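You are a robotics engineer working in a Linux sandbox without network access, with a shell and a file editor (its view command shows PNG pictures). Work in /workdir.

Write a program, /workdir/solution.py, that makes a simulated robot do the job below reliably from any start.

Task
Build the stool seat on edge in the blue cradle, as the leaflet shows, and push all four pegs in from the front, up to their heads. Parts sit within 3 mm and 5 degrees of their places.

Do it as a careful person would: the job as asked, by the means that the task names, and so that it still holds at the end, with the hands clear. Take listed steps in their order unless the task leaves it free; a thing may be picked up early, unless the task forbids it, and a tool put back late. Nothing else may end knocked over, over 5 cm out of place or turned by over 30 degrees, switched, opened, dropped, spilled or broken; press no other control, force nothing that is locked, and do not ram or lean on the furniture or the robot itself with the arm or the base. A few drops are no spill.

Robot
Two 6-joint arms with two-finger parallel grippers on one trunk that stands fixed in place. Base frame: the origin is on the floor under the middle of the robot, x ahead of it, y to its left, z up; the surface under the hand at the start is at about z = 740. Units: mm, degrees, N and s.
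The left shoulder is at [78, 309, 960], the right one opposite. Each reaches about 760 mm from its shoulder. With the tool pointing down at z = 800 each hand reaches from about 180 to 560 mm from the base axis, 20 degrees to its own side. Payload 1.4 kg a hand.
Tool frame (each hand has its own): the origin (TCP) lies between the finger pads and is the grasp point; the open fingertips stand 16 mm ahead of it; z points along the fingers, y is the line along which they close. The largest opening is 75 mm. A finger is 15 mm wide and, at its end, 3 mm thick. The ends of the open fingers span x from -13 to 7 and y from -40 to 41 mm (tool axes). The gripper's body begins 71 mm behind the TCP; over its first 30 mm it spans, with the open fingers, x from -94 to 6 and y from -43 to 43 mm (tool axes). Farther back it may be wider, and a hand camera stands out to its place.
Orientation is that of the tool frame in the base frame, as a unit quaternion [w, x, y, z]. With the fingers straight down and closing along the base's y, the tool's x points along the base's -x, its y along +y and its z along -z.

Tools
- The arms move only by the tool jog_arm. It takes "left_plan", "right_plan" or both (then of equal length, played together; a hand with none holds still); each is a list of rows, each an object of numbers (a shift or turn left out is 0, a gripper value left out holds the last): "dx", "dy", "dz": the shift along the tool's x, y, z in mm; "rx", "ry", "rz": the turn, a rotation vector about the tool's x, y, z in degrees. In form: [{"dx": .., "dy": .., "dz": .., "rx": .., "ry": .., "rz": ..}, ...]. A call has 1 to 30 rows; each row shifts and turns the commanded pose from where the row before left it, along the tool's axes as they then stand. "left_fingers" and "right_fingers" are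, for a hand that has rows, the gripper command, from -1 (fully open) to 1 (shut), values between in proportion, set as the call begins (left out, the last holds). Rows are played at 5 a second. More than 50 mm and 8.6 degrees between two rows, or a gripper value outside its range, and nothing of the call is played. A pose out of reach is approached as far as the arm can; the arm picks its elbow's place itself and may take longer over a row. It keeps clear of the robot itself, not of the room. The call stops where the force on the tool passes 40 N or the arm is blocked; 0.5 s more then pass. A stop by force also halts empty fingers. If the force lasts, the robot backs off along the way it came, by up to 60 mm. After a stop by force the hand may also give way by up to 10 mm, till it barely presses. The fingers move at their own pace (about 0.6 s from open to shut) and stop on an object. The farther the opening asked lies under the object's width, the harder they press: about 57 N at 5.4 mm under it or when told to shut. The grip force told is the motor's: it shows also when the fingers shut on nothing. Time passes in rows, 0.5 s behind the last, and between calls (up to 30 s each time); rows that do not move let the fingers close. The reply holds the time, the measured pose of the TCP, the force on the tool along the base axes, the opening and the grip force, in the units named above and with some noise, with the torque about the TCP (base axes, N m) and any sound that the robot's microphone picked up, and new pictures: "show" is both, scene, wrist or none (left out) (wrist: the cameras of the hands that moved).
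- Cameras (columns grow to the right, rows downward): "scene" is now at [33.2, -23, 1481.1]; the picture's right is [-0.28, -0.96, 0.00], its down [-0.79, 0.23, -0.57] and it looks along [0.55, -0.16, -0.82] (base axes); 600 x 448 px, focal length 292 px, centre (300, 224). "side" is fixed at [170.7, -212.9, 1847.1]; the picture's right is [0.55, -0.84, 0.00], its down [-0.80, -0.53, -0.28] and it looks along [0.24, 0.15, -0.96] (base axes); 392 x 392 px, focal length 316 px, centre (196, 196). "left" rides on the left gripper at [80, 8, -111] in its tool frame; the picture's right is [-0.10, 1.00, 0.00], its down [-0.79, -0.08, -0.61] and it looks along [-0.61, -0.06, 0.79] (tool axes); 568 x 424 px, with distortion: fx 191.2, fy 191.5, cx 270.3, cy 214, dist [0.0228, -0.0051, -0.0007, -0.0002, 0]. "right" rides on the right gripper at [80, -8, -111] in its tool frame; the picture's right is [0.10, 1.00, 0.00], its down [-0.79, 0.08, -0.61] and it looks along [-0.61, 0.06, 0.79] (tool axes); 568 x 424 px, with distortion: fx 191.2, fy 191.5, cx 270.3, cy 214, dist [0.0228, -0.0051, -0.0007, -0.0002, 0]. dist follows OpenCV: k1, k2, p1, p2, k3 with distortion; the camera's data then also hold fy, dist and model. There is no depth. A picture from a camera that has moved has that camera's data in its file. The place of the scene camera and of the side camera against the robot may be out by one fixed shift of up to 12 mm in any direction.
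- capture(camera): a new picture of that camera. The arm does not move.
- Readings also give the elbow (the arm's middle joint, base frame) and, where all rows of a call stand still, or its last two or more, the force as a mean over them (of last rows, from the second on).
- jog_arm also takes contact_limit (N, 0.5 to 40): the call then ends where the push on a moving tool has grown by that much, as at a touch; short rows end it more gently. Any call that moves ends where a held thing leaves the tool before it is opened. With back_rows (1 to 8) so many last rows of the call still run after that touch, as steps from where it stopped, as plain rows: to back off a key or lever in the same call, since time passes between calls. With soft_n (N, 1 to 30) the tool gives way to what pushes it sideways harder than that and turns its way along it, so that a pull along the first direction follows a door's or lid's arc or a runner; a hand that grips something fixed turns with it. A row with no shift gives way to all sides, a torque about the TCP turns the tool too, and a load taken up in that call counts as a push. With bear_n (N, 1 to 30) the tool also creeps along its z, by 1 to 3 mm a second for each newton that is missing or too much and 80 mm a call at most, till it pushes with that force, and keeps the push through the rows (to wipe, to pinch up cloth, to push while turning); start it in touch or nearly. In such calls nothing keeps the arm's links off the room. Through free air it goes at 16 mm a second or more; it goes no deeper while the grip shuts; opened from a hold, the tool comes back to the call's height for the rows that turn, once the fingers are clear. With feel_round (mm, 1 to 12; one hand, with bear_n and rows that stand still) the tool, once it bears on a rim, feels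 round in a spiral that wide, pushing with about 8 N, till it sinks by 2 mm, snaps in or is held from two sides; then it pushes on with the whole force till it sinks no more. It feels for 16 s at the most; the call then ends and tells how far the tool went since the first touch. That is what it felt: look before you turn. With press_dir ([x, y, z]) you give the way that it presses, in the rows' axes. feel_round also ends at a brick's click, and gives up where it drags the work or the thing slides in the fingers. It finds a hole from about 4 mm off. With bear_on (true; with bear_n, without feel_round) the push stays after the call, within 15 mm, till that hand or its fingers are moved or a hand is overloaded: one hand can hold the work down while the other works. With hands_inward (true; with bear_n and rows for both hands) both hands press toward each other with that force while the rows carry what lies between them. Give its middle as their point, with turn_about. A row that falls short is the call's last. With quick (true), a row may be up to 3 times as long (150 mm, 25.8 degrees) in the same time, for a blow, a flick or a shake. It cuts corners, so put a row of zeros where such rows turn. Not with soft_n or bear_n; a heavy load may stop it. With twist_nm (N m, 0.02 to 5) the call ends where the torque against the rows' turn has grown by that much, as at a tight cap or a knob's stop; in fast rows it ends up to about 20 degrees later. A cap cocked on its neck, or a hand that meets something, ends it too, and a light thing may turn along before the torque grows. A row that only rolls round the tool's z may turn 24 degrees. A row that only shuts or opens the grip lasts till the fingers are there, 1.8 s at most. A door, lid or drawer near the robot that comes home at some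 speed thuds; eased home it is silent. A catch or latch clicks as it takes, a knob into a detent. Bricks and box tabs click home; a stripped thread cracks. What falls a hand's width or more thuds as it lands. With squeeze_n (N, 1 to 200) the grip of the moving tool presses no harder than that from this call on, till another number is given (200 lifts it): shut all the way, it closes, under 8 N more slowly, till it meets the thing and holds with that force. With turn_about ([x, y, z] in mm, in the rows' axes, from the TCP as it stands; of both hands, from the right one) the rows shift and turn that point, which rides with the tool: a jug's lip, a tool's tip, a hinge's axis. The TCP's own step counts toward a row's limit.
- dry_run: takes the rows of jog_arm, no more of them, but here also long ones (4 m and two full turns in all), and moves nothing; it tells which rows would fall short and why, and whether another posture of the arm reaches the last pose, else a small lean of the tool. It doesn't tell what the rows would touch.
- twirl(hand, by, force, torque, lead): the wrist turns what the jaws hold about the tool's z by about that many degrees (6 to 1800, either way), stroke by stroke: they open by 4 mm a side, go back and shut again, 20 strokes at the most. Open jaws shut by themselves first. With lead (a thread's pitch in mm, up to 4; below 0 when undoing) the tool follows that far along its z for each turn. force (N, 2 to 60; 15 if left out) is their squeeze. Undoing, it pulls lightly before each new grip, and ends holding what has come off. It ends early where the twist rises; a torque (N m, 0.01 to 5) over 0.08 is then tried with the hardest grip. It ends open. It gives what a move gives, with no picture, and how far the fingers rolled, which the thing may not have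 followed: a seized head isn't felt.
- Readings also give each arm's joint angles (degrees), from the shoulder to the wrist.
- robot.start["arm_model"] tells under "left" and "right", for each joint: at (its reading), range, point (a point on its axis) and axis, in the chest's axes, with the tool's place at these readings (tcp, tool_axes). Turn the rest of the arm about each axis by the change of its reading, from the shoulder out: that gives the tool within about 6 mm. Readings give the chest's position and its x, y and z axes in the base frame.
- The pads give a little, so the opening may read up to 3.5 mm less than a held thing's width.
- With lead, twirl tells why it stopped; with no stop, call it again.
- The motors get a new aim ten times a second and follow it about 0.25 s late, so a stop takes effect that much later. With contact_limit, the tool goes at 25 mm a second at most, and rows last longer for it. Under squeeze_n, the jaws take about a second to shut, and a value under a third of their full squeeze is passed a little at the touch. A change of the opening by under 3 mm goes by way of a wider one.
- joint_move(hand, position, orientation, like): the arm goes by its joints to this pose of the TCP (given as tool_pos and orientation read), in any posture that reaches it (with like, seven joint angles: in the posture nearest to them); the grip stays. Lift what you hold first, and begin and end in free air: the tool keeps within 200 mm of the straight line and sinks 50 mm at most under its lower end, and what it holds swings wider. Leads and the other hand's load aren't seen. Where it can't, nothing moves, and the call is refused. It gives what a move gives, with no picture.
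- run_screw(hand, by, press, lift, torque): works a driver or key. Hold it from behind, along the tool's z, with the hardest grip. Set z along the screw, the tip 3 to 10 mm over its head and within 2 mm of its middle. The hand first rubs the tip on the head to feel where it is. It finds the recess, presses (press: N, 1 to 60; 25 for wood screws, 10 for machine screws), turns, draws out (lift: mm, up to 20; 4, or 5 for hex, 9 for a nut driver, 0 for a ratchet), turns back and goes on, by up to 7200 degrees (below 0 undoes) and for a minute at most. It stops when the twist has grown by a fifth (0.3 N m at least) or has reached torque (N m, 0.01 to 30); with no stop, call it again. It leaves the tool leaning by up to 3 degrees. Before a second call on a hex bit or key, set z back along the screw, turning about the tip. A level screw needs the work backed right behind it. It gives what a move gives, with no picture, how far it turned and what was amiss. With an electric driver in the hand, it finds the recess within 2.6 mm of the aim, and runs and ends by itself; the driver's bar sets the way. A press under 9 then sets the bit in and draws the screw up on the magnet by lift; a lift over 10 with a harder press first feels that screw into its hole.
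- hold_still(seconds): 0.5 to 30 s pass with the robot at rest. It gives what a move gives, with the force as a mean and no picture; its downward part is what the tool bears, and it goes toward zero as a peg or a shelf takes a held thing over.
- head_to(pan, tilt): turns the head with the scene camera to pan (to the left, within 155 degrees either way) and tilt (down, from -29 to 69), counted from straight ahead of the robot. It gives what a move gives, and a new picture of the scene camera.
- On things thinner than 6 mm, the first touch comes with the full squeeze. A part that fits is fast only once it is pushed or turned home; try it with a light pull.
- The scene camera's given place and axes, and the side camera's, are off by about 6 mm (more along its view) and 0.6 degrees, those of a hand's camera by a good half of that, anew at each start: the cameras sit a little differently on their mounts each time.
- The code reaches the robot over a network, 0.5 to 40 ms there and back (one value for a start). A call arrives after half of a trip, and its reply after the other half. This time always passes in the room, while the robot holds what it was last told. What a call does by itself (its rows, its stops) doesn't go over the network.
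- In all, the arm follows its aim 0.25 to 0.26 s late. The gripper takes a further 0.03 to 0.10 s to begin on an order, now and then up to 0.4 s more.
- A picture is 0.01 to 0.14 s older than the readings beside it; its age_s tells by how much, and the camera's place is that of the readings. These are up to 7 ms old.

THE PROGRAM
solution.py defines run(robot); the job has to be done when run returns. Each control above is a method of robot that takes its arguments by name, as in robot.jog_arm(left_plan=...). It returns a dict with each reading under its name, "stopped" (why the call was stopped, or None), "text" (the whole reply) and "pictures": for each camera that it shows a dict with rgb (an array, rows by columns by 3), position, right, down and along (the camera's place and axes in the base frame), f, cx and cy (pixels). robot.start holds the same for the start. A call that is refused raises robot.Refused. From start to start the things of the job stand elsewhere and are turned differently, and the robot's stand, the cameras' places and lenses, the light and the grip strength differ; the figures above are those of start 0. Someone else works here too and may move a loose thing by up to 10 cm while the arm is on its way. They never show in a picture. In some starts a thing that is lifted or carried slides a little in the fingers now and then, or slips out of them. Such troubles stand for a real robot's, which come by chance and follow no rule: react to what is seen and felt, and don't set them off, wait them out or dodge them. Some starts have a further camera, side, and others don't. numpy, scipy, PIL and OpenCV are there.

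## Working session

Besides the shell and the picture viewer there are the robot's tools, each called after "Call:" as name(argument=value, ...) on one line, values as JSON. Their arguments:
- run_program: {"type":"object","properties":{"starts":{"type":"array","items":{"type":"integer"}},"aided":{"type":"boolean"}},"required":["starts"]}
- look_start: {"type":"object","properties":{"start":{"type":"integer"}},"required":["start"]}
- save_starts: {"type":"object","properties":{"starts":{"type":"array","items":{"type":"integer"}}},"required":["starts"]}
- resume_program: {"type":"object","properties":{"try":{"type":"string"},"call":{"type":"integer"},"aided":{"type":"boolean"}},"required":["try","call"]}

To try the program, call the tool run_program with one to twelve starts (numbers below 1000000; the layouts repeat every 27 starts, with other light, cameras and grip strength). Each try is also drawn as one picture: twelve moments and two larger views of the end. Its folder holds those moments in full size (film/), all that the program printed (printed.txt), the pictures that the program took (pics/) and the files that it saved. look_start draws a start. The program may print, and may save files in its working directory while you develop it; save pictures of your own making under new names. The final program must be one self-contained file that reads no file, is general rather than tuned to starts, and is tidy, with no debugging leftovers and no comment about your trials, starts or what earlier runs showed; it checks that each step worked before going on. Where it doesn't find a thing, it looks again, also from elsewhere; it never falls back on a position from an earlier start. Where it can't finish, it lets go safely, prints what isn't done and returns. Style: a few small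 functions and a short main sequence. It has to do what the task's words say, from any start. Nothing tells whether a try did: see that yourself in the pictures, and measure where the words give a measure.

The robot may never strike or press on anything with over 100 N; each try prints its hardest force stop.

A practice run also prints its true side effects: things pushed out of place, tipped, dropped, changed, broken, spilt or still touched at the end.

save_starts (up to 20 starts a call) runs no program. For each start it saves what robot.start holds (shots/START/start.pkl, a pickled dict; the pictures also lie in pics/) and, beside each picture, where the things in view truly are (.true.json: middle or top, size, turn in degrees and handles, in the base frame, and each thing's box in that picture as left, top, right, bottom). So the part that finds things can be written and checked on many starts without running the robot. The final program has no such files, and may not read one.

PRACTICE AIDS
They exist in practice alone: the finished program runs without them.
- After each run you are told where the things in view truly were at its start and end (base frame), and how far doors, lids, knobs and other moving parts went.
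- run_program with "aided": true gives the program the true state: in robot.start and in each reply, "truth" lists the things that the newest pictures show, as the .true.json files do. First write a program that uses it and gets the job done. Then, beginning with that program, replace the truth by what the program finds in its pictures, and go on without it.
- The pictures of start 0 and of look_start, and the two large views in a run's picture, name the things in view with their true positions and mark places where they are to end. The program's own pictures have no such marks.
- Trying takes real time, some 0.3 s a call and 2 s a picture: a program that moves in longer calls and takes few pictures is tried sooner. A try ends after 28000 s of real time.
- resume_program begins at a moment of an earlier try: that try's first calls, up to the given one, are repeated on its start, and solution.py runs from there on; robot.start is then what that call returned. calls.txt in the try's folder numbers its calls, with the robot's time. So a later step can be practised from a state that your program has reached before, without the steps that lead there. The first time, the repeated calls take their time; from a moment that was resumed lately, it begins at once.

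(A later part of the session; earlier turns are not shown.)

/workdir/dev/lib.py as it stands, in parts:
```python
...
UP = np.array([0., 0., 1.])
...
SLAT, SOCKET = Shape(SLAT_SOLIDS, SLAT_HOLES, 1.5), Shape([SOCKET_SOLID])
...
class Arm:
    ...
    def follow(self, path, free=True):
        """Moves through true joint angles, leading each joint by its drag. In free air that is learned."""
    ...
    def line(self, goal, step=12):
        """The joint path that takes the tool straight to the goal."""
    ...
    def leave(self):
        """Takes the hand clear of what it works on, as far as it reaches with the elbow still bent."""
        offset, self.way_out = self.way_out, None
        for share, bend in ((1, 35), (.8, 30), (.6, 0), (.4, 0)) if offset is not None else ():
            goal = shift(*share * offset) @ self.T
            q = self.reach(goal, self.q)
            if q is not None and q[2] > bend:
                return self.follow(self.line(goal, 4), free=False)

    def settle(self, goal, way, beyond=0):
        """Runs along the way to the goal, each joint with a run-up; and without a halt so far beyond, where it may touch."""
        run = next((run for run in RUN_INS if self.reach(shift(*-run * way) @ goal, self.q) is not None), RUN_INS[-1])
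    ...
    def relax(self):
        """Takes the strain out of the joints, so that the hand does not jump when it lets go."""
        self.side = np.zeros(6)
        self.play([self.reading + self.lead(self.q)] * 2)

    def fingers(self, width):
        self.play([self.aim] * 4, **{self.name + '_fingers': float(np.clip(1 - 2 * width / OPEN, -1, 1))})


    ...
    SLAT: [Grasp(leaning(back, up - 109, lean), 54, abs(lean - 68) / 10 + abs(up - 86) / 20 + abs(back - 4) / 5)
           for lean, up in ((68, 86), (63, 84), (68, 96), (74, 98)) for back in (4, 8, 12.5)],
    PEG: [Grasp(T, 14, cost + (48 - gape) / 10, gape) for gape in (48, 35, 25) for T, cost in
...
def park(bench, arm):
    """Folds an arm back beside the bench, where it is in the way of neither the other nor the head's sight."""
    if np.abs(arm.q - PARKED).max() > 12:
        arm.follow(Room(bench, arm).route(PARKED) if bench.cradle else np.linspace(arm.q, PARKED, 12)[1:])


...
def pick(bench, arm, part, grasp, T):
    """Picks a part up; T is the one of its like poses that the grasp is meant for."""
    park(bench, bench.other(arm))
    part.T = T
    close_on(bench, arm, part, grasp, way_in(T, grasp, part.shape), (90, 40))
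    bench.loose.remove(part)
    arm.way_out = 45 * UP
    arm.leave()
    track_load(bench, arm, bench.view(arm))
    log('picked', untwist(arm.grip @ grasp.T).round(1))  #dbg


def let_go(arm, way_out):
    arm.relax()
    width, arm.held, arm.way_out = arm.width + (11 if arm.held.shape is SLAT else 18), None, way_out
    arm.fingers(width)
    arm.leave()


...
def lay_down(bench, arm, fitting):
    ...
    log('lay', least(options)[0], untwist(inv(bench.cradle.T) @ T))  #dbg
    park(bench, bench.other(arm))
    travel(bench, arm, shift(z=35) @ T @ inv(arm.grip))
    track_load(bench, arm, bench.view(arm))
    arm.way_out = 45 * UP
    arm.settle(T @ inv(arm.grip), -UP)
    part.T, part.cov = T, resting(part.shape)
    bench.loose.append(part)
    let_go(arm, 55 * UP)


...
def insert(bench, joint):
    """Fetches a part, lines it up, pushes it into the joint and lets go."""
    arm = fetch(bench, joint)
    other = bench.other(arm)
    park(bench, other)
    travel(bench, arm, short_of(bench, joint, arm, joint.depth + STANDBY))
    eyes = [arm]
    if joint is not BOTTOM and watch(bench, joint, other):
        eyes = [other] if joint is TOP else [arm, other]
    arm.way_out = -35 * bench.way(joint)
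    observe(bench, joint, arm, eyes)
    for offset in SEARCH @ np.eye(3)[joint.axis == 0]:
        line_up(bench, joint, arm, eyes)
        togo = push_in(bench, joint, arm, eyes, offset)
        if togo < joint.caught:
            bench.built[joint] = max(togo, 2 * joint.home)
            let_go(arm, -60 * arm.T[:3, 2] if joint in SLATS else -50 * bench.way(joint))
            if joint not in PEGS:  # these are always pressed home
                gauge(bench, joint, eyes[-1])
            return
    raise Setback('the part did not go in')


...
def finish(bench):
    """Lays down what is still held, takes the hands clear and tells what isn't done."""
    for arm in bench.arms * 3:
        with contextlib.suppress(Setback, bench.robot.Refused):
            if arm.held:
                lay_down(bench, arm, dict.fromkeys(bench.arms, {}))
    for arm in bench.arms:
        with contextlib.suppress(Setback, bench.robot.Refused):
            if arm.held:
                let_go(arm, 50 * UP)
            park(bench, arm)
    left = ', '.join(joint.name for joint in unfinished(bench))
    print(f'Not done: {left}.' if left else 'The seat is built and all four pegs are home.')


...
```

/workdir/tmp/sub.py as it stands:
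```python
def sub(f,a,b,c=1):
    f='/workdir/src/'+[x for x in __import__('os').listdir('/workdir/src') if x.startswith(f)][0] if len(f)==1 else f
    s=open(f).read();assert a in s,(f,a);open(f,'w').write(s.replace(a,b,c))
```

```bash
cd /workdir; export OMP_NUM_THREADS=1 OPENBLAS_NUM_THREADS=1; cp -r src src_v8; PYTHONPATH=tmp python3 - <<'E'
from sub import sub
sub('g',"for lean, up in ((68, 86), (63, 84), (68, 96), (74, 98)) for back","for lean, up in ((68, 86), (63, 84), (68, 96), (74, 98), (80, 110)) for back")
sub('d','''        """Takes the hand clear of what it works on, as far as it reaches with the elbow still bent."""
''','''        """Takes the hand out of what it works on, as far as it reaches with the elbow still bent. Tells if that is clear."""
''')
sub('d','''                return self.follow(self.line(goal, 4), free=False)
''','''                self.follow(self.line(goal, 4), free=False)
                return share > .7
        return offset is None
''')
sub('h','''def let_go(arm, way_out):
    arm.relax()
    width, arm.held, arm.way_out = arm.width + (11 if arm.held.shape is SLAT else 18), None, way_out
    arm.fingers(width)
    arm.leave()
''','''def let_go(bench, arm, way_out):
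    arm.relax()
    width, arm.held, arm.way_out = arm.width + (11 if arm.held.shape is SLAT else 18), None, way_out
    arm.fingers(width)
    if not arm.leave():
        park(bench, arm)
''')
sub('h','let_go(arm, 55 * UP)','let_go(bench, arm, 55 * UP)')
sub('i','let_go(arm, -60 *','let_go(bench, arm, -60 *')
sub('i','let_go(arm, 50 * UP)','let_go(bench, arm, 50 * UP)')
sub('i','''            arm.leave()


def unfinished''','''            if not arm.leave():
                park(bench, arm)


def unfinished''')
E
python3 dev/build.py dbg; cat dev/build.py dev/dbg.py dev/fake.py; python3 tmp/plan.py 3 0 1 2
```

```text
import glob,sys
src=''.join(open(f).read() for f in sorted(glob.glob('/workdir/src/[a-y]_*.py')))
if len(sys.argv)>1 and sys.argv[1]=='final':
    src=''.join(l for l in src.splitlines(True) if not l.rstrip().endswith('#dbg'))
    open('/workdir/solution.py','w').write(src)
else:
    open('/workdir/dev/lib.py','w').write(src)
    open('/workdir/solution.py','w').write(src+''.join('\n'+open('/workdir/dev/'+f+'.py').read() for f in sys.argv[1:]))
import sys,pickle,os,time,atexit,traceback
np.set_printoptions(suppress=True,precision=2,linewidth=200)
DBG=dict(n=0,log=[],verbose=True)
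def note(view,what,fit,bodies,others):
    if what=='part' and sys._getframe(2).f_code.co_name in('sightings','support'): return
    if not hasattr(view,'im'):
        DBG['n']+=1;view.n=DBG['n'];view.lines=0
        view.im=(255*cv2.resize(view.image[...,::-1],None,fx=2.5,fy=2.5,interpolation=cv2.INTER_CUBIC).clip(0,1)**.85).astype(np.uint8)
    nm={id(s):n for n,s in dict(RAIL=RAIL,SLAT=SLAT,PEG=PEG,CRADLE=CRADLE,SOCKET=SOCKET,PALM=PALM,F0=FINGERS[0],F1=FINGERS[1]).items()};enc=lambda B:[(nm.get(id(s)),T) for s,T in B]
    a=getattr(view,'arm',None)
    rec=dict(n=view.n,what=what,T=view.T,focal=view.focal,centre=view.centre,dist=view.distortion,bodies=enc(bodies),others=enc(others),blockers=enc(view.blockers),q=fit.quality,w=fit.weight,twist=fit.twist,cov=fit.cov)
    if view.lines==0: rec['jpg']=cv2.imencode('.png',view.raw)[1]
    if a: rec.update(arm=a.name,reading=a.reading,side=a.side,aim=a.aim,mount=a.mount,load=a.held is not None)
    rec['truth']=DBG.get('truth')
    pickle.dump(rec,open('views.pkl','ab'))
    if what=='near': bodies=bodies[:0] or bodies
    col=dict(fixed=(0,255,0),part=(255,0,255),held=(255,0,0)).get(what,(0,0,255))
    for u in outline(view,bodies,others)[1]: cv2.circle(view.im,tuple(np.round(((u+.5)*2.5-.5)*16).astype(int)),12,col,-1,cv2.LINE_AA,4)
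    t=f'{what} q{fit.quality:.2f} w{fit.weight:.0f} {fit.twist.round(1)}'
    cv2.putText(view.im,f'{view.n} '+t,(8,view.im.shape[0]-12-24*view.lines),0,.7,col,2);view.lines+=1
    os.makedirs('ov',exist_ok=True);cv2.imwrite(f'ov/{view.n:03d}.jpg',view.im,[1,90])
    open('fits.txt','a').write(f'{view.n} {t}\n')
def jlog(a,path,run,free):
    e=a.q-path[-1];J=a.chain(a.q)[2]
    pickle.dump(dict(arm=a.name,q=a.q,lead=a.aim-a.reading,side=a.side,run=run,free=free,e=e,n=len(path),last=path[-1]-path[-2] if len(path)>1 else 0*e,load=a.held is not None,J=J,T=a.T,f=a.robot.last[a.name+'_ft_force'],m=a.robot.last[a.name+'_torque']),open('joints.pkl','ab'))
    open('fits.txt','a').write(f'     {a.name[0]} e={e.round(2)} side={a.side.astype(int)} run={run.round(1)} -> {(a.T[:3,:3]@(J@e)[:3]).round(1)}\n')
class Spy:
    def __init__(s,r): s.r=r;s.start=r.start;s.Refused=r.Refused;s.n=0;s.last=r.start
    def __getattr__(s,k):
        f=getattr(s.r,k)
        def g(**a):
            o=f(**a);s.n+=1;s.last=o;DBG['truth']=[(t['name'],t['centre'],t['yaw'],t['tilt']) for t in o.get('truth') or []]
            open('fits.txt','a').write(f'  call {s.n} {k} t={o.get("t")} {o.get("stopped") or ""} {[x for x in o if "sound" in x or "reach" in x or "hear" in x]} w={o.get("left_width")},{o.get("right_width")} {[o[x] for x in o if "sound" in x] or ""}\n')
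            return o
        return g
def log(*a): print(*a,file=open('fits.txt','a'))
def snap(bench):
    r=bench.robot
    for o in [bench]+bench.arms: o.robot=None
    names={id(j):i for i,j in enumerate(JOINTS)};sh={id(s):n for n,s in dict(RAIL=RAIL,SLAT=SLAT,PEG=PEG,CRADLE=CRADLE,SOCKET=SOCKET).items()}
    class P(pickle.Pickler):
        def persistent_id(s,o): return ('J',names[id(o)]) if id(o) in names else ('S',sh[id(o)]) if id(o) in sh else ('C',o.__name__) if o is Bench or o is Arm or o is Part else None
    P(open(f'snap_{r.n}.pkl','wb')).dump(bench)
    for o in [bench]+bench.arms: o.robot=r
    log('SNAP call',r.n)
def unsnap(f,robot):
    class U(pickle.Unpickler):
        def persistent_load(s,k): return JOINTS[k[1]] if k[0]=='J' else globals()[k[1]]
    b=U(open(f,'rb')).load()
    for o in [b]+b.arms: o.robot=robot
    return b
def truth_near(b,j):
    C=b.cradle.T;out=[]
    for n,c,yaw,tilt in DBG.get('truth') or []:
        k=n.split()[-1];l=apply(inv(C),c)
        if any(dict(rail=RAIL,slat=SLAT,peg=PEG).get(k) is x.shape and norm(l-x.T[:3,3])<45 for x in [j]+j.hosts[:1]): out.append(f'{k}{l.round().astype(int)}{tilt}')
    return ' '.join(out)

plain_run=run
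def run(robot): plain_run(Spy(robot))
PATIENCE=6
def short(j): return ''.join(w[0] for w in j.name.split() if w not in('of','the'))
import sys,pickle,time; sys.path[:0]=['/workdir/dev','/workdir/tmp']
from lib import *
from truth import things
np.set_printoptions(suppress=True,precision=1,linewidth=200)
CR={8:(507,-20),9:(557,-70),10:(557,-70),11:(507,30),15:(507,80),16:(507,-70),17:(507,-20),18:(507,-20),19:(507,-70),21:(507,80),22:(507,30),26:(507,80)}
def true_parts(s):
    out=[];cr=None
    for t in things(s):
        k=t['name'].split()[-1];T=shift(*t['centre'])@turn(z=t['yaw']+90)
        if k=='cradle': cr=shift(0,0,-30)@T
        if k=='rail': out.append(Part(RAIL,T@turn(y=90*(t['tilt']>45))))
        if k=='slat': out.append(Part(SLAT,T))
        if k=='peg': out.append(Part(PEG,T))
    return Part(CRADLE,cr if cr is not None else shift(*CR[s],740)),out
def fake(s):
    class R: start=pickle.load(open(f'/workdir/shots/{s}/start.pkl','rb'))
    b=Bench(R);b.cradle,b.loose=true_parts(s);b.sockets=[Part(SOCKET,p.T) for p in b.loose if p.shape is SLAT]
    return b
3 17s R:r0+0 LR:l0+0 LR:l0+0 L:l1+2 R:r1+1 LR:r0+0 R:r0+2 LR:r0LAY L:r1>12+2 rrrrrrrrr
0 20s LR:r0+0 LR:l2+0 LR:l0+0 LR:l0+1 LR:r0>5+0 LR:r0+0 R:r0+0 LR:l0+0 LR:r1+0 rrrrrrrrr
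1 17s LR:r0+0 LR:l3+0 LR:l1+0 LR:l0+0 LR:r0>4+1 LR:l0+0 LR:r0+0 LR:l0+0 LR:r0+0 llrrrlrlr
2 21s LR:r0+0 LR:l4+0 LR:l1+0 LR:l0+1 LR:r0>7+3 LR:r0+0 R:r0+0 LR:l0+0 LR:r0+0 rrrrrrrrr
```

Call:
run_program(starts=[3,30,57,84], aided=true)

```text
start 3: the program ran to its end; ended at 1774 s after 703 calls; force stops 0; side effects: none; picture: runs/050_start3/film.png
truly, at the start (base frame, mm): seat slat middle [512.0, -15.0, 859.0], turned -135.0 degrees; seat slat middle [569.0, -72.0, 859.0], turned -135.0 degrees; seat slat middle [625.0, -128.0, 859.0], turned -135.0 degrees; mortised rail middle [116.0, -720.0, 755.0], turned -52.0 degrees; square peg middle [456.0, -114.0, 756.0], turned -135.0 degrees; square peg middle [199.0, -451.0, 756.0], turned -133.0 degrees; mortised rail middle [355.0, -548.0, 764.0], turned -120.0 degrees; square peg middle [527.0, -185.0, 756.0], turned -135.0 degrees; square peg middle [272.0, -518.0, 756.0], turned -133.0 degrees; seat cradle middle [380.0, -337.0, 770.0], turned -135.0 degrees; parts board middle [191.0, -532.0, 744.0], turned -133.0 degrees; seat leaflet middle [585.0, -542.0, 873.0], turned -135.0 degrees
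truly, at the end (base frame, mm): seat slat middle [431.0, -287.0, 884.0], turned -135.0 degrees; seat slat middle [380.0, -337.0, 884.0], turned -135.0 degrees; seat slat middle [329.0, -388.0, 884.0], turned -135.0 degrees; mortised rail middle [380.0, -337.0, 789.0], turned 45.0 degrees; square peg middle [321.0, -380.0, 979.0], turned -135.0 degrees; square peg middle [341.0, -199.0, 747.0], turned -98.0 degrees; mortised rail middle [380.0, -338.0, 979.0], turned 45.0 degrees; square peg middle [422.0, -279.0, 979.0], turned -135.0 degrees; square peg middle [422.0, -278.0, 789.0], turned -135.0 degrees; parts board middle [191.0, -532.0, 744.0], turned -133.0 degrees; seat cradle middle [380.0, -337.0, 770.0], turned -135.0 degrees; seat leaflet middle [585.0, -542.0, 873.0], turned -135.0 degrees
survey 3 p0.40 p0.46 p0.53 p0.53 r0.47 r0.69 s0.54 s0.59 s0.59
br -0.3; ls 0.4; ms 8.0; ms 0.2; rs 2.9; tr 0.4; left peg of the top rail: the part is not where it was
survey 3 p0.49 p0.51 p0.60 p0.68
lptr 4.1; lptr -0.1; rptr 3.6; rptr -0.8; lpbr 3.6; lpbr 0.6; right peg of the bottom rail: the part could not be got into a fitting grasp
survey 5 p0.58
right peg of the bottom rail: the part could not be got into a fitting grasp
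survey 5 p0.65
right peg of the bottom rail: the left arm stopped: out of reach
survey 5 p0.53
right peg of the bottom rail: the left arm stopped: out of reach
survey 5 p0.54
right peg of the bottom rail: the left arm stopped: out of reach
Not done: right peg of the bottom rail.

start 30: the program ran to its end; ended at 646 s after 195 calls; force stops 0; side effects: seat slat is still touched; picture: runs/050_start30/film.png
truly, at the start (base frame, mm): seat slat middle [512.0, -15.0, 859.0], turned -135.0 degrees; seat slat middle [569.0, -72.0, 859.0], turned -135.0 degrees; seat slat middle [625.0, -128.0, 859.0], turned -135.0 degrees; mortised rail middle [116.0, -720.0, 755.0], turned -52.0 degrees; square peg middle [456.0, -114.0, 756.0], turned -135.0 degrees; square peg middle [199.0, -451.0, 756.0], turned -133.0 degrees; mortised rail middle [355.0, -548.0, 764.0], turned -120.0 degrees; square peg middle [527.0, -185.0, 756.0], turned -135.0 degrees; square peg middle [272.0, -518.0, 756.0], turned -133.0 degrees; seat cradle middle [380.0, -337.0, 770.0], turned -135.0 degrees; parts board middle [191.0, -532.0, 744.0], turned -133.0 degrees; seat leaflet middle [585.0, -542.0, 873.0], turned -135.0 degrees
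truly, at the end (base frame, mm): seat slat middle [447.0, -292.0, 808.0], turned 141.0 degrees; seat slat middle [394.0, -248.0, 779.0], turned 143.0 degrees; seat slat middle [260.0, -481.0, 993.0], turned -98.0 degrees; mortised rail middle [332.0, -324.0, 788.0], turned -38.0 degrees; square peg middle [455.0, -114.0, 756.0], turned -135.0 degrees; square peg middle [199.0, -451.0, 756.0], turned -133.0 degrees; mortised rail middle [355.0, -548.0, 764.0], turned -120.0 degrees; square peg middle [526.0, -184.0, 756.0], turned -135.0 degrees; square peg middle [272.0, -518.0, 756.0], turned -133.0 degrees; parts board middle [191.0, -532.0, 744.0], turned -133.0 degrees; seat cradle middle [380.0, -337.0, 770.0], turned -135.0 degrees; seat leaflet middle [585.0, -542.0, 873.0], turned -135.0 degrees
survey 3 p0.46 p0.47 p0.59 p0.61 r0.45 r0.57 s0.51 s0.55 s0.56
bottom rail: the part is not where it was
survey 3 p0.49 p0.62 p0.62 p0.63 r0.36 r0.40 s0.52 s0.59 s0.68
br 1.7; ls 1.1; ms 0.3; right slat: no free way for the right hand
right slat: the cradle has been moved
right slat: the cradle has been moved
right slat: the cradle has been moved
right slat: the part is not to be seen in its joint
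Not done: right slat, top rail, left peg of the top rail, right peg of the top rail, left peg of the bottom rail, right peg of the bottom rail.

start 57: the program ran to its end; ended at 1103 s after 449 calls; force stops 0; side effects: none; picture: runs/050_start57/film.png
truly, at the start (base frame, mm): seat slat middle [512.0, -15.0, 859.0], turned -135.0 degrees; seat slat middle [569.0, -72.0, 859.0], turned -135.0 degrees; seat slat middle [625.0, -128.0, 859.0], turned -135.0 degrees; mortised rail middle [116.0, -720.0, 755.0], turned -52.0 degrees; square peg middle [456.0, -114.0, 756.0], turned -135.0 degrees; square peg middle [199.0, -451.0, 756.0], turned -133.0 degrees; mortised rail middle [355.0, -548.0, 764.0], turned -120.0 degrees; square peg middle [527.0, -185.0, 756.0], turned -135.0 degrees; square peg middle [272.0, -518.0, 756.0], turned -133.0 degrees; seat cradle middle [380.0, -337.0, 770.0], turned -135.0 degrees; parts board middle [191.0, -532.0, 744.0], turned -133.0 degrees; seat leaflet middle [585.0, -542.0, 873.0], turned -135.0 degrees; parts board middle [537.0, -103.0, 759.0], turned -135.0 degrees
truly, at the end (base frame, mm): seat slat middle [431.0, -287.0, 884.0], turned -135.0 degrees; seat slat middle [380.0, -338.0, 884.0], turned -135.0 degrees; seat slat middle [329.0, -389.0, 884.0], turned -135.0 degrees; mortised rail middle [380.0, -338.0, 789.0], turned 45.0 degrees; square peg middle [320.0, -381.0, 979.0], turned -135.0 degrees; square peg middle [288.0, -358.0, 767.0], turned 134.0 degrees; mortised rail middle [380.0, -338.0, 979.0], turned 45.0 degrees; square peg middle [422.0, -279.0, 979.0], turned -135.0 degrees; square peg middle [423.0, -278.0, 789.0], turned -135.0 degrees; seat cradle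 middle [380.0, -337.0, 770.0], turned -135.0 degrees; parts board middle [191.0, -532.0, 744.0], turned -133.0 degrees; seat leaflet middle [585.0, -542.0, 873.0], turned -135.0 degrees; parts board middle [536.0, -101.0, 759.0], turned -135.0 degrees
survey 3 p0.48 p0.56 p0.59 p0.71 r0.57 r0.61 s0.48 s0.52 s0.64
br 0.8; ls -0.0; ms 1.9; rs 1.5; tr 0.3; lptr 10.3; lptr -1.1; rptr 8.8; rptr -0.4; lpbr 7.8; lpbr 0.3; right peg of the bottom rail: the left arm stopped: out of reach
right peg of the bottom rail: the left arm stopped: out of reach
right peg of the bottom rail: the left arm stopped: out of reach
right peg of the bottom rail: the left arm stopped: out of reach
right peg of the bottom rail: the left arm stopped: out of reach
right peg of the bottom rail: the left arm stopped: out of reach
Not done: right peg of the bottom rail.

start 84: the program ran to its end; ended at 1483 s after 585 calls; force stops 0; side effects: none; picture: runs/050_start84/film.png
truly, at the start (base frame, mm): seat slat middle [512.0, -15.0, 859.0], turned -135.0 degrees; seat slat middle [569.0, -72.0, 859.0], turned -135.0 degrees; seat slat middle [625.0, -128.0, 859.0], turned -135.0 degrees; mortised rail middle [116.0, -720.0, 755.0], turned -52.0 degrees; square peg middle [456.0, -114.0, 756.0], turned -135.0 degrees; square peg middle [199.0, -451.0, 756.0], turned -133.0 degrees; mortised rail middle [355.0, -548.0, 764.0], turned -120.0 degrees; square peg middle [527.0, -185.0, 756.0], turned -135.0 degrees; square peg middle [272.0, -518.0, 756.0], turned -133.0 degrees; seat cradle middle [380.0, -337.0, 770.0], turned -135.0 degrees; parts board middle [191.0, -532.0, 744.0], turned -133.0 degrees; seat leaflet middle [585.0, -542.0, 873.0], turned -135.0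 degrees
truly, at the end (base frame, mm): seat slat middle [432.0, -286.0, 884.0], turned -135.0 degrees; seat slat middle [381.0, -337.0, 884.0], turned -135.0 degrees; seat slat middle [330.0, -388.0, 884.0], turned -135.0 degrees; mortised rail middle [381.0, -337.0, 789.0], turned 45.0 degrees; square peg middle [321.0, -380.0, 979.0], turned -135.0 degrees; square peg middle [299.0, -217.0, 747.0], turned 156.0 degrees; mortised rail middle [381.0, -337.0, 979.0], turned 45.0 degrees; square peg middle [423.0, -278.0, 979.0], turned -133.0 degrees; square peg middle [423.0, -278.0, 789.0], turned -135.0 degrees; parts board middle [191.0, -532.0, 744.0], turned -133.0 degrees; seat cradle middle [380.0, -337.0, 770.0], turned -135.0 degrees; seat leaflet middle [585.0, -542.0, 873.0], turned -135.0 degrees
survey 3 p0.42 p0.44 p0.50 p0.57 r0.44 r0.69 s0.51 s0.59 s0.62
br 0.4; ls 0.6; ms 0.5; right slat: no free way for the left hand
right slat: no free way for the left hand
right slat: no free way for the left hand
rs 0.1; survey 5 p0.37 p0.55 p0.56 p0.58 r0.45
tr -0.4; left peg of the top rail: the right arm stopped: out of reach
left peg of the top rail: the part did not go in
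lptr 6.6; lptr 0.7; survey 5 p0.42 p0.50 p0.69
rptr 3.6; rptr 0.9; lpbr 6.0; lpbr 0.1; right peg of the bottom rail: the part could not be got into a fitting grasp
Not done: right peg of the bottom rail.
```

```bash
cd /workdir; cat tmp/lg.sh; for s in 30; do grep -nE "^pick|^effort|^##|^!!|^lay|Setback|^picked|^taken" runs/050_start$s/fits.txt | cut -c1-200 | head -60; done
```

```text
#!/bin/bash
# lg.sh RUN [from-pattern] [n]  : condensed log
grep -v "^  call\|^     [lr] e=\|^[0-9]* part\|^    [ ~(a-z].*[a-z(]*(.*)$\|^ *File\|^ *[~^]*$\|^SNAP\|Traceback" /workdir/runs/$1/fits.txt | awk -v p="$2" '$0~p{f=1} f' | awk '/^[0-9]+ (fixed|near|held|SLID|gauge) /{ if($1!=n){printf "%s%s",(n?"\n":""),$1;n=$1}; printf " %s%s/%s",substr($2,1,1),substr($3,2),substr($4,2); next} {gsub(/  +/," ");printf " |%s",$0}' | cut -c1-${4:-230} | head -${3:-60}; echo
37:## bottom rail None
39:pick 6.7 right [ 123.29 -715.98  761.22] [  6.   -55.     0.    58.63 -83.74 -83.74]
47:!! Traceback (most recent call last):
60:    raise Setback('the part is not where it was')
61:<run_path>.Setback: the part is not where it was
63:## bottom rail None
81:pick 0.2 right [ 129.15 -726.91  761.3 ] [   0.      0.      5.   -116.4   116.4    20.53]
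108:picked [-4.  -0.1  1.3  0.3  0.7  0.2]
109:effort 0 False
166:## left slat None
168:pick 0.0 left [520.92 -13.3  862.59] [ -4.   0. -23.   0. 112.   0.]
204:picked [ 0.2 -0.4  1.5 -2.3  1.9 -0.7]
205:effort 0 False
280:## middle slat None
282:pick 1.7 left [576.53 -70.21 861.77] [ -4.   0. -11.   0. 106.   0.]
311:picked [ 1.6  0.  -0.5  0.8 -0.1 -0.2]
312:effort 0.6 False
374:## right slat None
376:pick 7.0 right [ 634.86 -127.5   857.02] [ -4.   0. -25.   0. 117.   0.]
408:picked [-0.1 -0.3 -1.  -0.2  0.4 -0.3]
409:effort 4.7 None
468:!! Traceback (most recent call last):
482:    raise Setback(f'no free way for the {self.arm.name} hand')
483:<run_path>.Setback: no free way for the right hand
485:## right slat 13.940062512787776
500:!! Traceback (most recent call last):
516:    raise Setback('the cradle has been moved')
517:<run_path>.Setback: the cradle has been moved
519:## right slat 13.940062512787776
535:!! Traceback (most recent call last):
551:    raise Setback('the cradle has been moved')
552:<run_path>.Setback: the cradle has been moved
554:## right slat 13.940062512787776
571:!! Traceback (most recent call last):
587:    raise Setback('the cradle has been moved')
588:<run_path>.Setback: the cradle has been moved
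590:## right slat 13.940062512787776
645:!! Traceback (most recent call last):
650:    raise Setback('the part is not to be seen in its joint')
651:<run_path>.Setback: the part is not to be seen in its joint
```

```bash
cd /workdir; for s in 3 57 84; do echo == $s; awk '/^## right peg of the bottom/{f=1} f' runs/050_start$s/fits.txt | grep -E "^pick|^effort|^##|^!!|^lay|Setback|^picked|^taken|^miss|^sight|out of reach|push|SNAP" | cut -c1-220 | head -60; done
```

```text
== 3
## right peg of the bottom rail None
SNAP call 422
pick 8.7 right [ 203.18 -446.03  754.95] [  17.     0.    14.5   -0.  -150.    -0. ]
sight True 0.53 [ 201.48 -447.22  755.97] [0.44 0.43 3.65 1.07 1.07 1.  ]
sight True 0.79 [ 200.43 -446.71  755.48] [0.27 0.25 3.33 1.12 1.12 0.59]
sight True 0.73 [ 200.27 -446.39  754.78] [0.22 0.21 2.93 1.12 1.1  0.48]
miss [-0.1 -0.2 -0.9 -0.5 -0.5 -0.3]
picked [ 0.1 -0.   0.1 -1.   0.5  0.5]
effort inf None
lay 20 [-126.15   -0.61    8.      0.      0.    112.95]
pick 4.2 right [ 294.36 -245.08  748.  ] [-11.5   0.   12.    0.  180.    0. ]
sight True 0.74 [ 294.91 -246.52  746.52] [0.64 1.61 3.68 0.81 0.86 0.79]
sight True 0.56 [ 294.49 -246.24  746.37] [0.53 1.64 2.87 0.76 0.86 0.54]
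sight True 0.36 [ 294.31 -245.99  746.39] [0.54 1.65 2.15 0.69 0.82 0.42]
miss [ 1.3 -0.8  1.3 -0.5  0.4  0.1]
picked [-0.6  0.3 -0.2  0.2 -2.6  0.5]
effort inf None
lay 20 [-116.53   51.26    8.      0.      0.    119.81]
pick 4.2 right [ 337.88 -215.27  748.  ] [-11.5   0.   12.    0.  180.    0. ]
sight True 0.66 [ 334.78 -218.09  746.48] [0.46 1.65 3.7  0.81 0.86 0.89]
sight True 0.62 [ 334.69 -217.96  746.3 ] [0.18 1.65 2.77 0.75 0.86 0.55]
sight True 0.39 [ 334.57 -217.85  746.51] [0.18 1.68 2.12 0.66 0.83 0.41]
miss [ 0.1 -0.9  0.5 -0.   0.1  0.2]
picked [-0.4  0.1 -1.1  0.   0.9  0.5]
effort inf None
lay 20.040378408826232 [-130.06   24.35    8.      0.      0.     -5.72]
pick 0.2 left [ 309.27 -224.69  748.  ] [-20.5   0.   12.    0.  135.    0. ]
sight True 0.61 [ 311.83 -222.84  748.44] [1.98 2.71 2.67 0.72 0.72 0.54]
sight True 0.42 [ 311.83 -223.18  748.59] [1.51 2.08 1.28 0.64 0.68 0.47]
sight True 0.09 [ 311.5  -222.07  749.81] [1.32 1.82 0.53 0.65 0.7  0.55]
miss [0.8 2.  1.7 0.2 0.  0.1]
picked [-1.3 -0.2 -1.9 -0.2  0.7 -0.4]
effort inf None
lay 20 [-124.02  100.81    8.      0.      0.    -36.66]
pick 0.2 left [ 367.69 -174.99  748.  ] [-20.5   0.   12.    0.  135.    0. ]
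sight True 0.69 [ 366.93 -177.17  747.93] [0.37 3.31 2.66 0.68 0.77 0.5 ]
sight True 0.54 [ 366.71 -177.88  747.9 ] [0.28 2.46 1.14 0.53 0.76 0.46]
sight True 0.3 [ 366.46 -177.93  748.74] [0.33 2.2  0.51 0.57 0.78 0.59]
miss [1.2 0.  0.6 0.  0.2 0.2]
picked [-1.6 -0.2 -2.8 -0.1  3.4 -0.3]
effort inf None
lay 20 [-142.01   52.83    8.      0.      0.    -74.09]
!! Traceback (most recent call last):
    raise Setback('the part could not be got into a fitting grasp')
<run_path>.Setback: the part could not be got into a fitting grasp
## right peg of the bottom rail None
SNAP call 507
pick 0.2 left [ 322.18 -190.29  752.86] [-20.5   0.   12.    0.  135.    0. ]
sight True 0.67 [ 321.7  -192.19  748.41] [1.84 2.71 2.68 0.75 0.84 0.57]
sight True 0.49 [ 320.93 -193.8   747.48] [1.38 2.04 1.16 0.66 0.78 0.51]
sight True 0.09 [ 320.58 -191.9   748.37] [1.19 1.83 0.53 0.7  0.75 0.56]
miss [ 0.1  1.   0.3  0.1 -0.2  0.1]
picked [-0.2  0.1 -0.   0.1 -0.1 -0.3]
effort inf None
lay 20 [-125.52   99.34    8.      0.      0.      6.16]
pick 0.2 left [ 365.58 -174.96  748.  ] [-20.5   0.   12.    0.  135.    0. ]
sight True 0.69 [ 367.1  -177.84  747.93] [2.48 2.17 2.71 0.7  0.7  0.53]
sight True 0.57 [ 366.99 -177.75  748.62] [1.83 1.61 1.13 0.67 0.65 0.48]
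sight True 0.17 [ 368.05 -178.62  748.16] [1.69 1.43 0.54 0.69 0.68 0.59]
miss [-2.1 -0.5 -1.6  0.1  0.1 -0.3]
== 57
## right peg of the bottom rail None
SNAP call 368
pick 23.7 right [ 184.08 -454.13  754.87] [  17.     0.    14.5   -0.  -150.    -0. ]
sight True 0.77 [ 183.09 -454.77  754.51] [0.33 0.37 3.92 1.12 1.11 0.92]
sight True 0.8 [ 183.09 -454.89  754.88] [0.23 0.31 3.47 1.13 1.11 0.55]
sight True 0.82 [ 182.94 -454.65  754.95] [0.18 0.26 2.95 1.1  1.07 0.39]
miss [ 0.3  0.7  0.3 -0.2  0.1 -0.6]
picked [-0.1  0.1 -0.5 -1.8 -0.2  0.3]
effort inf 15.1
sight True 0.7 [428.64 -40.16 992.04] [2.73 4.03 1.22 1.54 1.42 5.43]
sight True 0.55 [428.52 -41.33 991.75] [1.75 2.79 1.11 1.23 1.2  1.2 ]
miss [ 0.5 -0.4 -1.8 -0.5 -0.2 -0.2]
taken [-0.7  0.3  1.8 -0.3  1.   0. ]
effort 1.9 False
  call 400 jog_arm t=986.5  ['left hand out of reach, approached as far as the arm can'] w=12.9,74.9 
left hand out of reach, approached as far as the arm can: row 1 (row 1: the arm would meet the robot's body; short by 12.0 mm and 2.0 degrees)
!! t else insert)(bench, joint)
    raise Setback(f"the {self.name} arm stopped: {reply['stopped'] or 'out of reach'}")
<run_path>.Setback: the left arm stopped: out of reach
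  call 402 jog_arm t=988.6  ['left hand out of reach, approached as far as the arm can'] w=12.9,74.9 
left hand out of reach, approached as far as the arm can: row 1 (row 1: the arm would meet the robot's body; short by 25.0 mm and 3.0 degrees)
## right peg of the bottom rail None
SNAP call 402
effort 1.9 False
  call 404 jog_arm t=994.8  ['left hand out of reach, approached as far as the arm can'] w=12.9,74.9 
left hand out of reach, approached as far as the arm can: row 1 (row 1: the arm would meet the robot's body; short by 38.0 mm and 3.0 degrees)
  call 408 jog_arm t=1003.2  ['left hand out of reach, approached as far as the arm can'] w=12.9,74.9 
left hand out of reach, approached as far as the arm can: row 1 (row 1: the arm would meet the robot's body; short by 9.0 mm and 1.0 degrees)
!! t else insert)(bench, joint)
    raise Setback(f"the {self.name} arm stopped: {reply['stopped'] or 'out of reach'}")
<run_path>.Setback: the left arm stopped: out of reach
  call 410 jog_arm t=1005.3  ['left hand out of reach, approached as far as the arm can'] w=12.9,74.9 
left hand out of reach, approached as far as the arm can: row 1 (row 1: the arm would meet the robot's body; short by 26.0 mm and 4.0 degrees)
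## right peg of the bottom rail None
SNAP call 410
effort 1.8 False
  call 412 jog_arm t=1009.9  ['left hand out of reach, approached as far as the arm can'] w=12.9,74.9 
left hand out of reach, approached as far as the arm can: row 1 (row 1: the arm would meet the robot's body; short by 16.0 mm and 1.0 degrees)
  call 416 jog_arm t=1017.4  ['left hand out of reach, approached as far as the arm can'] w=12.9,74.9 
left hand out of reach, approached as far as the arm can: row 1 (row 1: the arm would meet the robot's body; short by 34.0 mm and 7.0 degrees)
!! t else insert)(bench, joint)
    raise Setback(f"the {self.name} arm stopped: {reply['stopped'] or 'out of reach'}")
<run_path>.Setback: the left arm stopped: out of reach
  call 418 jog_arm t=1019.5  ['left hand out of reach, approached as far as the arm can'] w=12.9,74.9 
left hand out of reach, approached as far as the arm can: row 1 (row 1: the arm would meet the robot's body; short by 24.0 mm and 3.0 degrees)
## right peg of the bottom rail None
SNAP call 418
effort 1.9 False
  call 424 jog_arm t=1035.0  ['left hand out of reach, approached as far as the arm can'] w=12.9,74.9 
left hand out of reach, approached as far as the arm can: row 1 (row 1: the arm would meet the robot's body; short by 34.0 mm and 5.0 degrees)
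!! t else insert)(bench, joint)
    raise Setback(f"the {self.name} arm stopped: {reply['stopped'] or 'out of reach'}")
<run_path>.Setback: the left arm stopped: out of reach
  call 426 jog_arm t=1037.1  ['left hand out of reach, approached as far as the arm can'] w=12.9,74.9 
left hand out of reach, approached as far as the arm can: row 1 (row 1: the arm would meet the robot's body; short by 25.0 mm and 3.0 degrees)
## right peg of the bottom rail None
SNAP call 426
effort 2.0 False
  call 432 jog_arm t=1051.7  ['left hand out of reach, approached as far as the arm can'] w=12.9,74.9 
left hand out of reach, approached as far as the arm can: row 2 (row 2: the arm would meet the robot's body; short by 18.0 mm and 2.0 degrees)
== 84
## right peg of the bottom rail None
SNAP call 493
pick 8.7 right [ 196.79 -450.58  755.32] [  17.     0.    14.5   -0.  -150.    -0. ]
sight True 0.61 [ 195.25 -450.9   755.45] [0.33 0.3  3.48 1.09 1.09 0.89]
sight True 0.75 [ 195.12 -450.76  755.59] [0.24 0.25 3.21 1.11 1.1  0.59]
sight True 0.77 [ 195.09 -450.71  755.65] [0.19 0.2  2.83 1.1  1.06 0.45]
miss [-1.4  1.2 -0.5 -0.7 -0.5 -0.1]
picked [ 1.3  0.2 -1.  -0.7  0.7  0.5]
effort inf None
lay 20 [-143.18   43.33    8.      0.      0.    169.78]
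pick 4.2 left [ 308.84 -206.05  748.  ] [   1.36   -0.     12.   -166.3     0.     68.88]
sight True 0.66 [ 310.18 -205.56  747.91] [1.59 2.56 2.69 0.7  0.74 0.45]
sight True 0.48 [ 310.06 -204.9   748.71] [1.24 1.98 1.26 0.63 0.67 0.41]
sight True 0.22 [ 309.68 -204.52  749.23] [1.1  1.8  0.58 0.55 0.66 0.38]
miss [-4.7  4.5 -0.1  0.1 -0.1 -0.1]
sight True 0.29 [ 309.31 -204.06  749.68] [1.15 1.73 0.52 0.53 0.62 0.41]
miss [-1.2 -0.1  0.1 -0.1 -0.6  0.1]
picked [ 0.9  0.  -0.6 -0.2  1.3 -0.2]
effort inf None
lay 20 [-137.58  -35.59    8.      0.      0.    117.27]
pick 4.2 left [ 256.64 -265.5   748.  ] [   1.36   -0.     12.   -166.3     0.     68.88]
sight True 0.68 [ 260.08 -268.92  747.33] [1.1  2.79 2.69 0.69 0.79 0.47]
sight True 0.6 [ 259.1  -269.32  746.72] [0.92 2.21 1.39 0.59 0.74 0.4 ]
sight True 0.17 [ 259.19 -268.27  747.52] [0.79 1.89 0.51 0.48 0.74 0.41]
miss [ 0.6  2.3 -1.3  0.3 -0.4 -0.1]
picked [ 1.1  0.3 -0.   0.2  1.1  0.1]
effort inf None
lay 20 [-135.8   -10.53    8.      0.      0.    160.33]
pick 4.2 left [ 275.71 -249.15  748.  ] [   1.36   -0.     12.   -166.3     0.     68.88]
sight True 0.69 [ 277.92 -252.36  748.64] [1.15 2.82 2.71 0.7  0.76 0.52]
sight True 0.41 [ 277.22 -252.3   749.22] [0.87 2.19 1.28 0.59 0.74 0.44]
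sight True 0.2 [ 277.38 -251.36  749.71] [0.76 1.93 0.52 0.48 0.69 0.41]
miss [-1.3  0.7  0.9  0.1 -0.6  0.2]
picked [ 0.9  0.1 -1.3 -0.   1.4  0.1]
effort inf None
lay 20 [-123.52   92.1     8.     -0.     -0.   -149.39]
pick 4.2 right [ 357.35 -185.75  748.  ] [ -11.5    0.    12.  -180.     0.     0. ]
sight True 0.66 [ 360.83 -187.42  746.85] [1.38 0.29 3.7  0.87 0.87 0.76]
sight True 0.7 [ 361.37 -187.4   746.21] [1.37 0.23 3.07 0.87 0.88 0.49]
sight True 0.72 [ 361.57 -187.54  745.81] [1.39 0.24 2.35 0.81 0.78 0.36]
miss [-0.2  0.7 -0.5 -0.  -0.  -0.1]
picked [ 0.3  0.3  0.1 -0.4 -0.2  0.4]
effort inf None
lay 20 [-141.31   28.24    8.      0.      0.    -65.09]
!! Traceback (most recent call last):
    raise Setback('the part could not be got into a fitting grasp')
<run_path>.Setback: the part could not be got into a fitting grasp
```

```bash
cd /workdir; ls runs/050_start57 runs/050_start57/film | head -60; grep -n -A14 "call 400 " runs/050_start57/fits.txt | cut -c1-260 | head -40; cat tmp/sn.py
```

```text
runs/050_start57:
calls.txt
film
film.png
fits.txt
joints.pkl
ov
pics
printed.txt
snap_122.pkl
snap_178.pkl
snap_18.pkl
snap_210.pkl
snap_248.pkl
snap_263.pkl
snap_296.pkl
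snap_311.pkl
snap_356.pkl
snap_368.pkl
snap_402.pkl
snap_410.pkl
snap_418.pkl
snap_426.pkl
snap_434.pkl
snap_44.pkl
snap_82.pkl
solution.py
views.pkl

runs/050_start57/film:
00_0s.png
01_48s.png
02_104s.png
03_150s.png
04_196s.png
05_273s.png
06_340s.png
07_480s.png
08_593s.png
09_817s.png
10_958s.png
11_1103s.png
1255:  call 400 jog_arm t=986.5  ['left hand out of reach, approached as far as the arm can'] w=12.9,74.9 
1256-t: 986.5
1257-left_tool_pos: [272.4, -336.5, 798.1]
1258-left_orientation: [0.502, 0.335, 0.77, -0.206]
1259-left_ft_force: [3.5, -9.3, -0.3]
1260-left_torque: [-0.05, -0.18, 0.1]
1261-left_width: 12.9
1262-left_gripper_force: 49.8
1263-left_joint angles: [77.6, 68.3, 0.0, 63.0, -13.3, 118.7, 13.1]
1264-left_elbow: [119.9, 39.2, 1055.9]
1265-left hand out of reach, approached as far as the arm can: row 1 (row 1: the arm would meet the robot's body; short by 12.0 mm and 2.0 degrees)
1266-right_tool_pos: [285.8, -471.5, 840.3]
1267-right_orientation: [0.37, 0.127, 0.85, 0.352]
1268-right_ft_force: [0.9, 0.7, 2.8]
1269-right_torque: [0.1, 0.17, 0.0]
import sys;sys.path[:0]=['/workdir/dev','/workdir/tmp']
import lib
from fake import *
import pickle
lib.log=lambda *a:None
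def load(f):
    class U(pickle.Unpickler):
        def persistent_load(s,k): return JOINTS[k[1]] if k[0]=='J' else getattr(lib,k[1])
    return U(open(f,'rb')).load()
def why(room,T,w):
    a=room.arm;goal=shift(*-a.errors[BASE])@T@inv(twist(a.errors[TOOL]))
    wrist,rest=(apply(P,(-44,0,-170))-a.pivots[0] for P in (goal,a.rest))
    swing=np.degrees(np.arctan2(wrist[1],wrist[0])-np.arctan2(rest[1],rest[0]))
    q,miss=a.invert(goal,np.r_[a.zero[0]+swing*a.axes[0,2],20,80,20,90,0])
    B=a.balls(q,w,False,True);gs=[room.gap(x[None]) for x in B];n=np.argmin(gs)
    return f'{q.round().astype(int)} m{miss:.0f} lw{a.leeway(q):.0f} c{gs[n]:.0f} {n-len(B)} {B[n,:3].round().astype(int)}'
```

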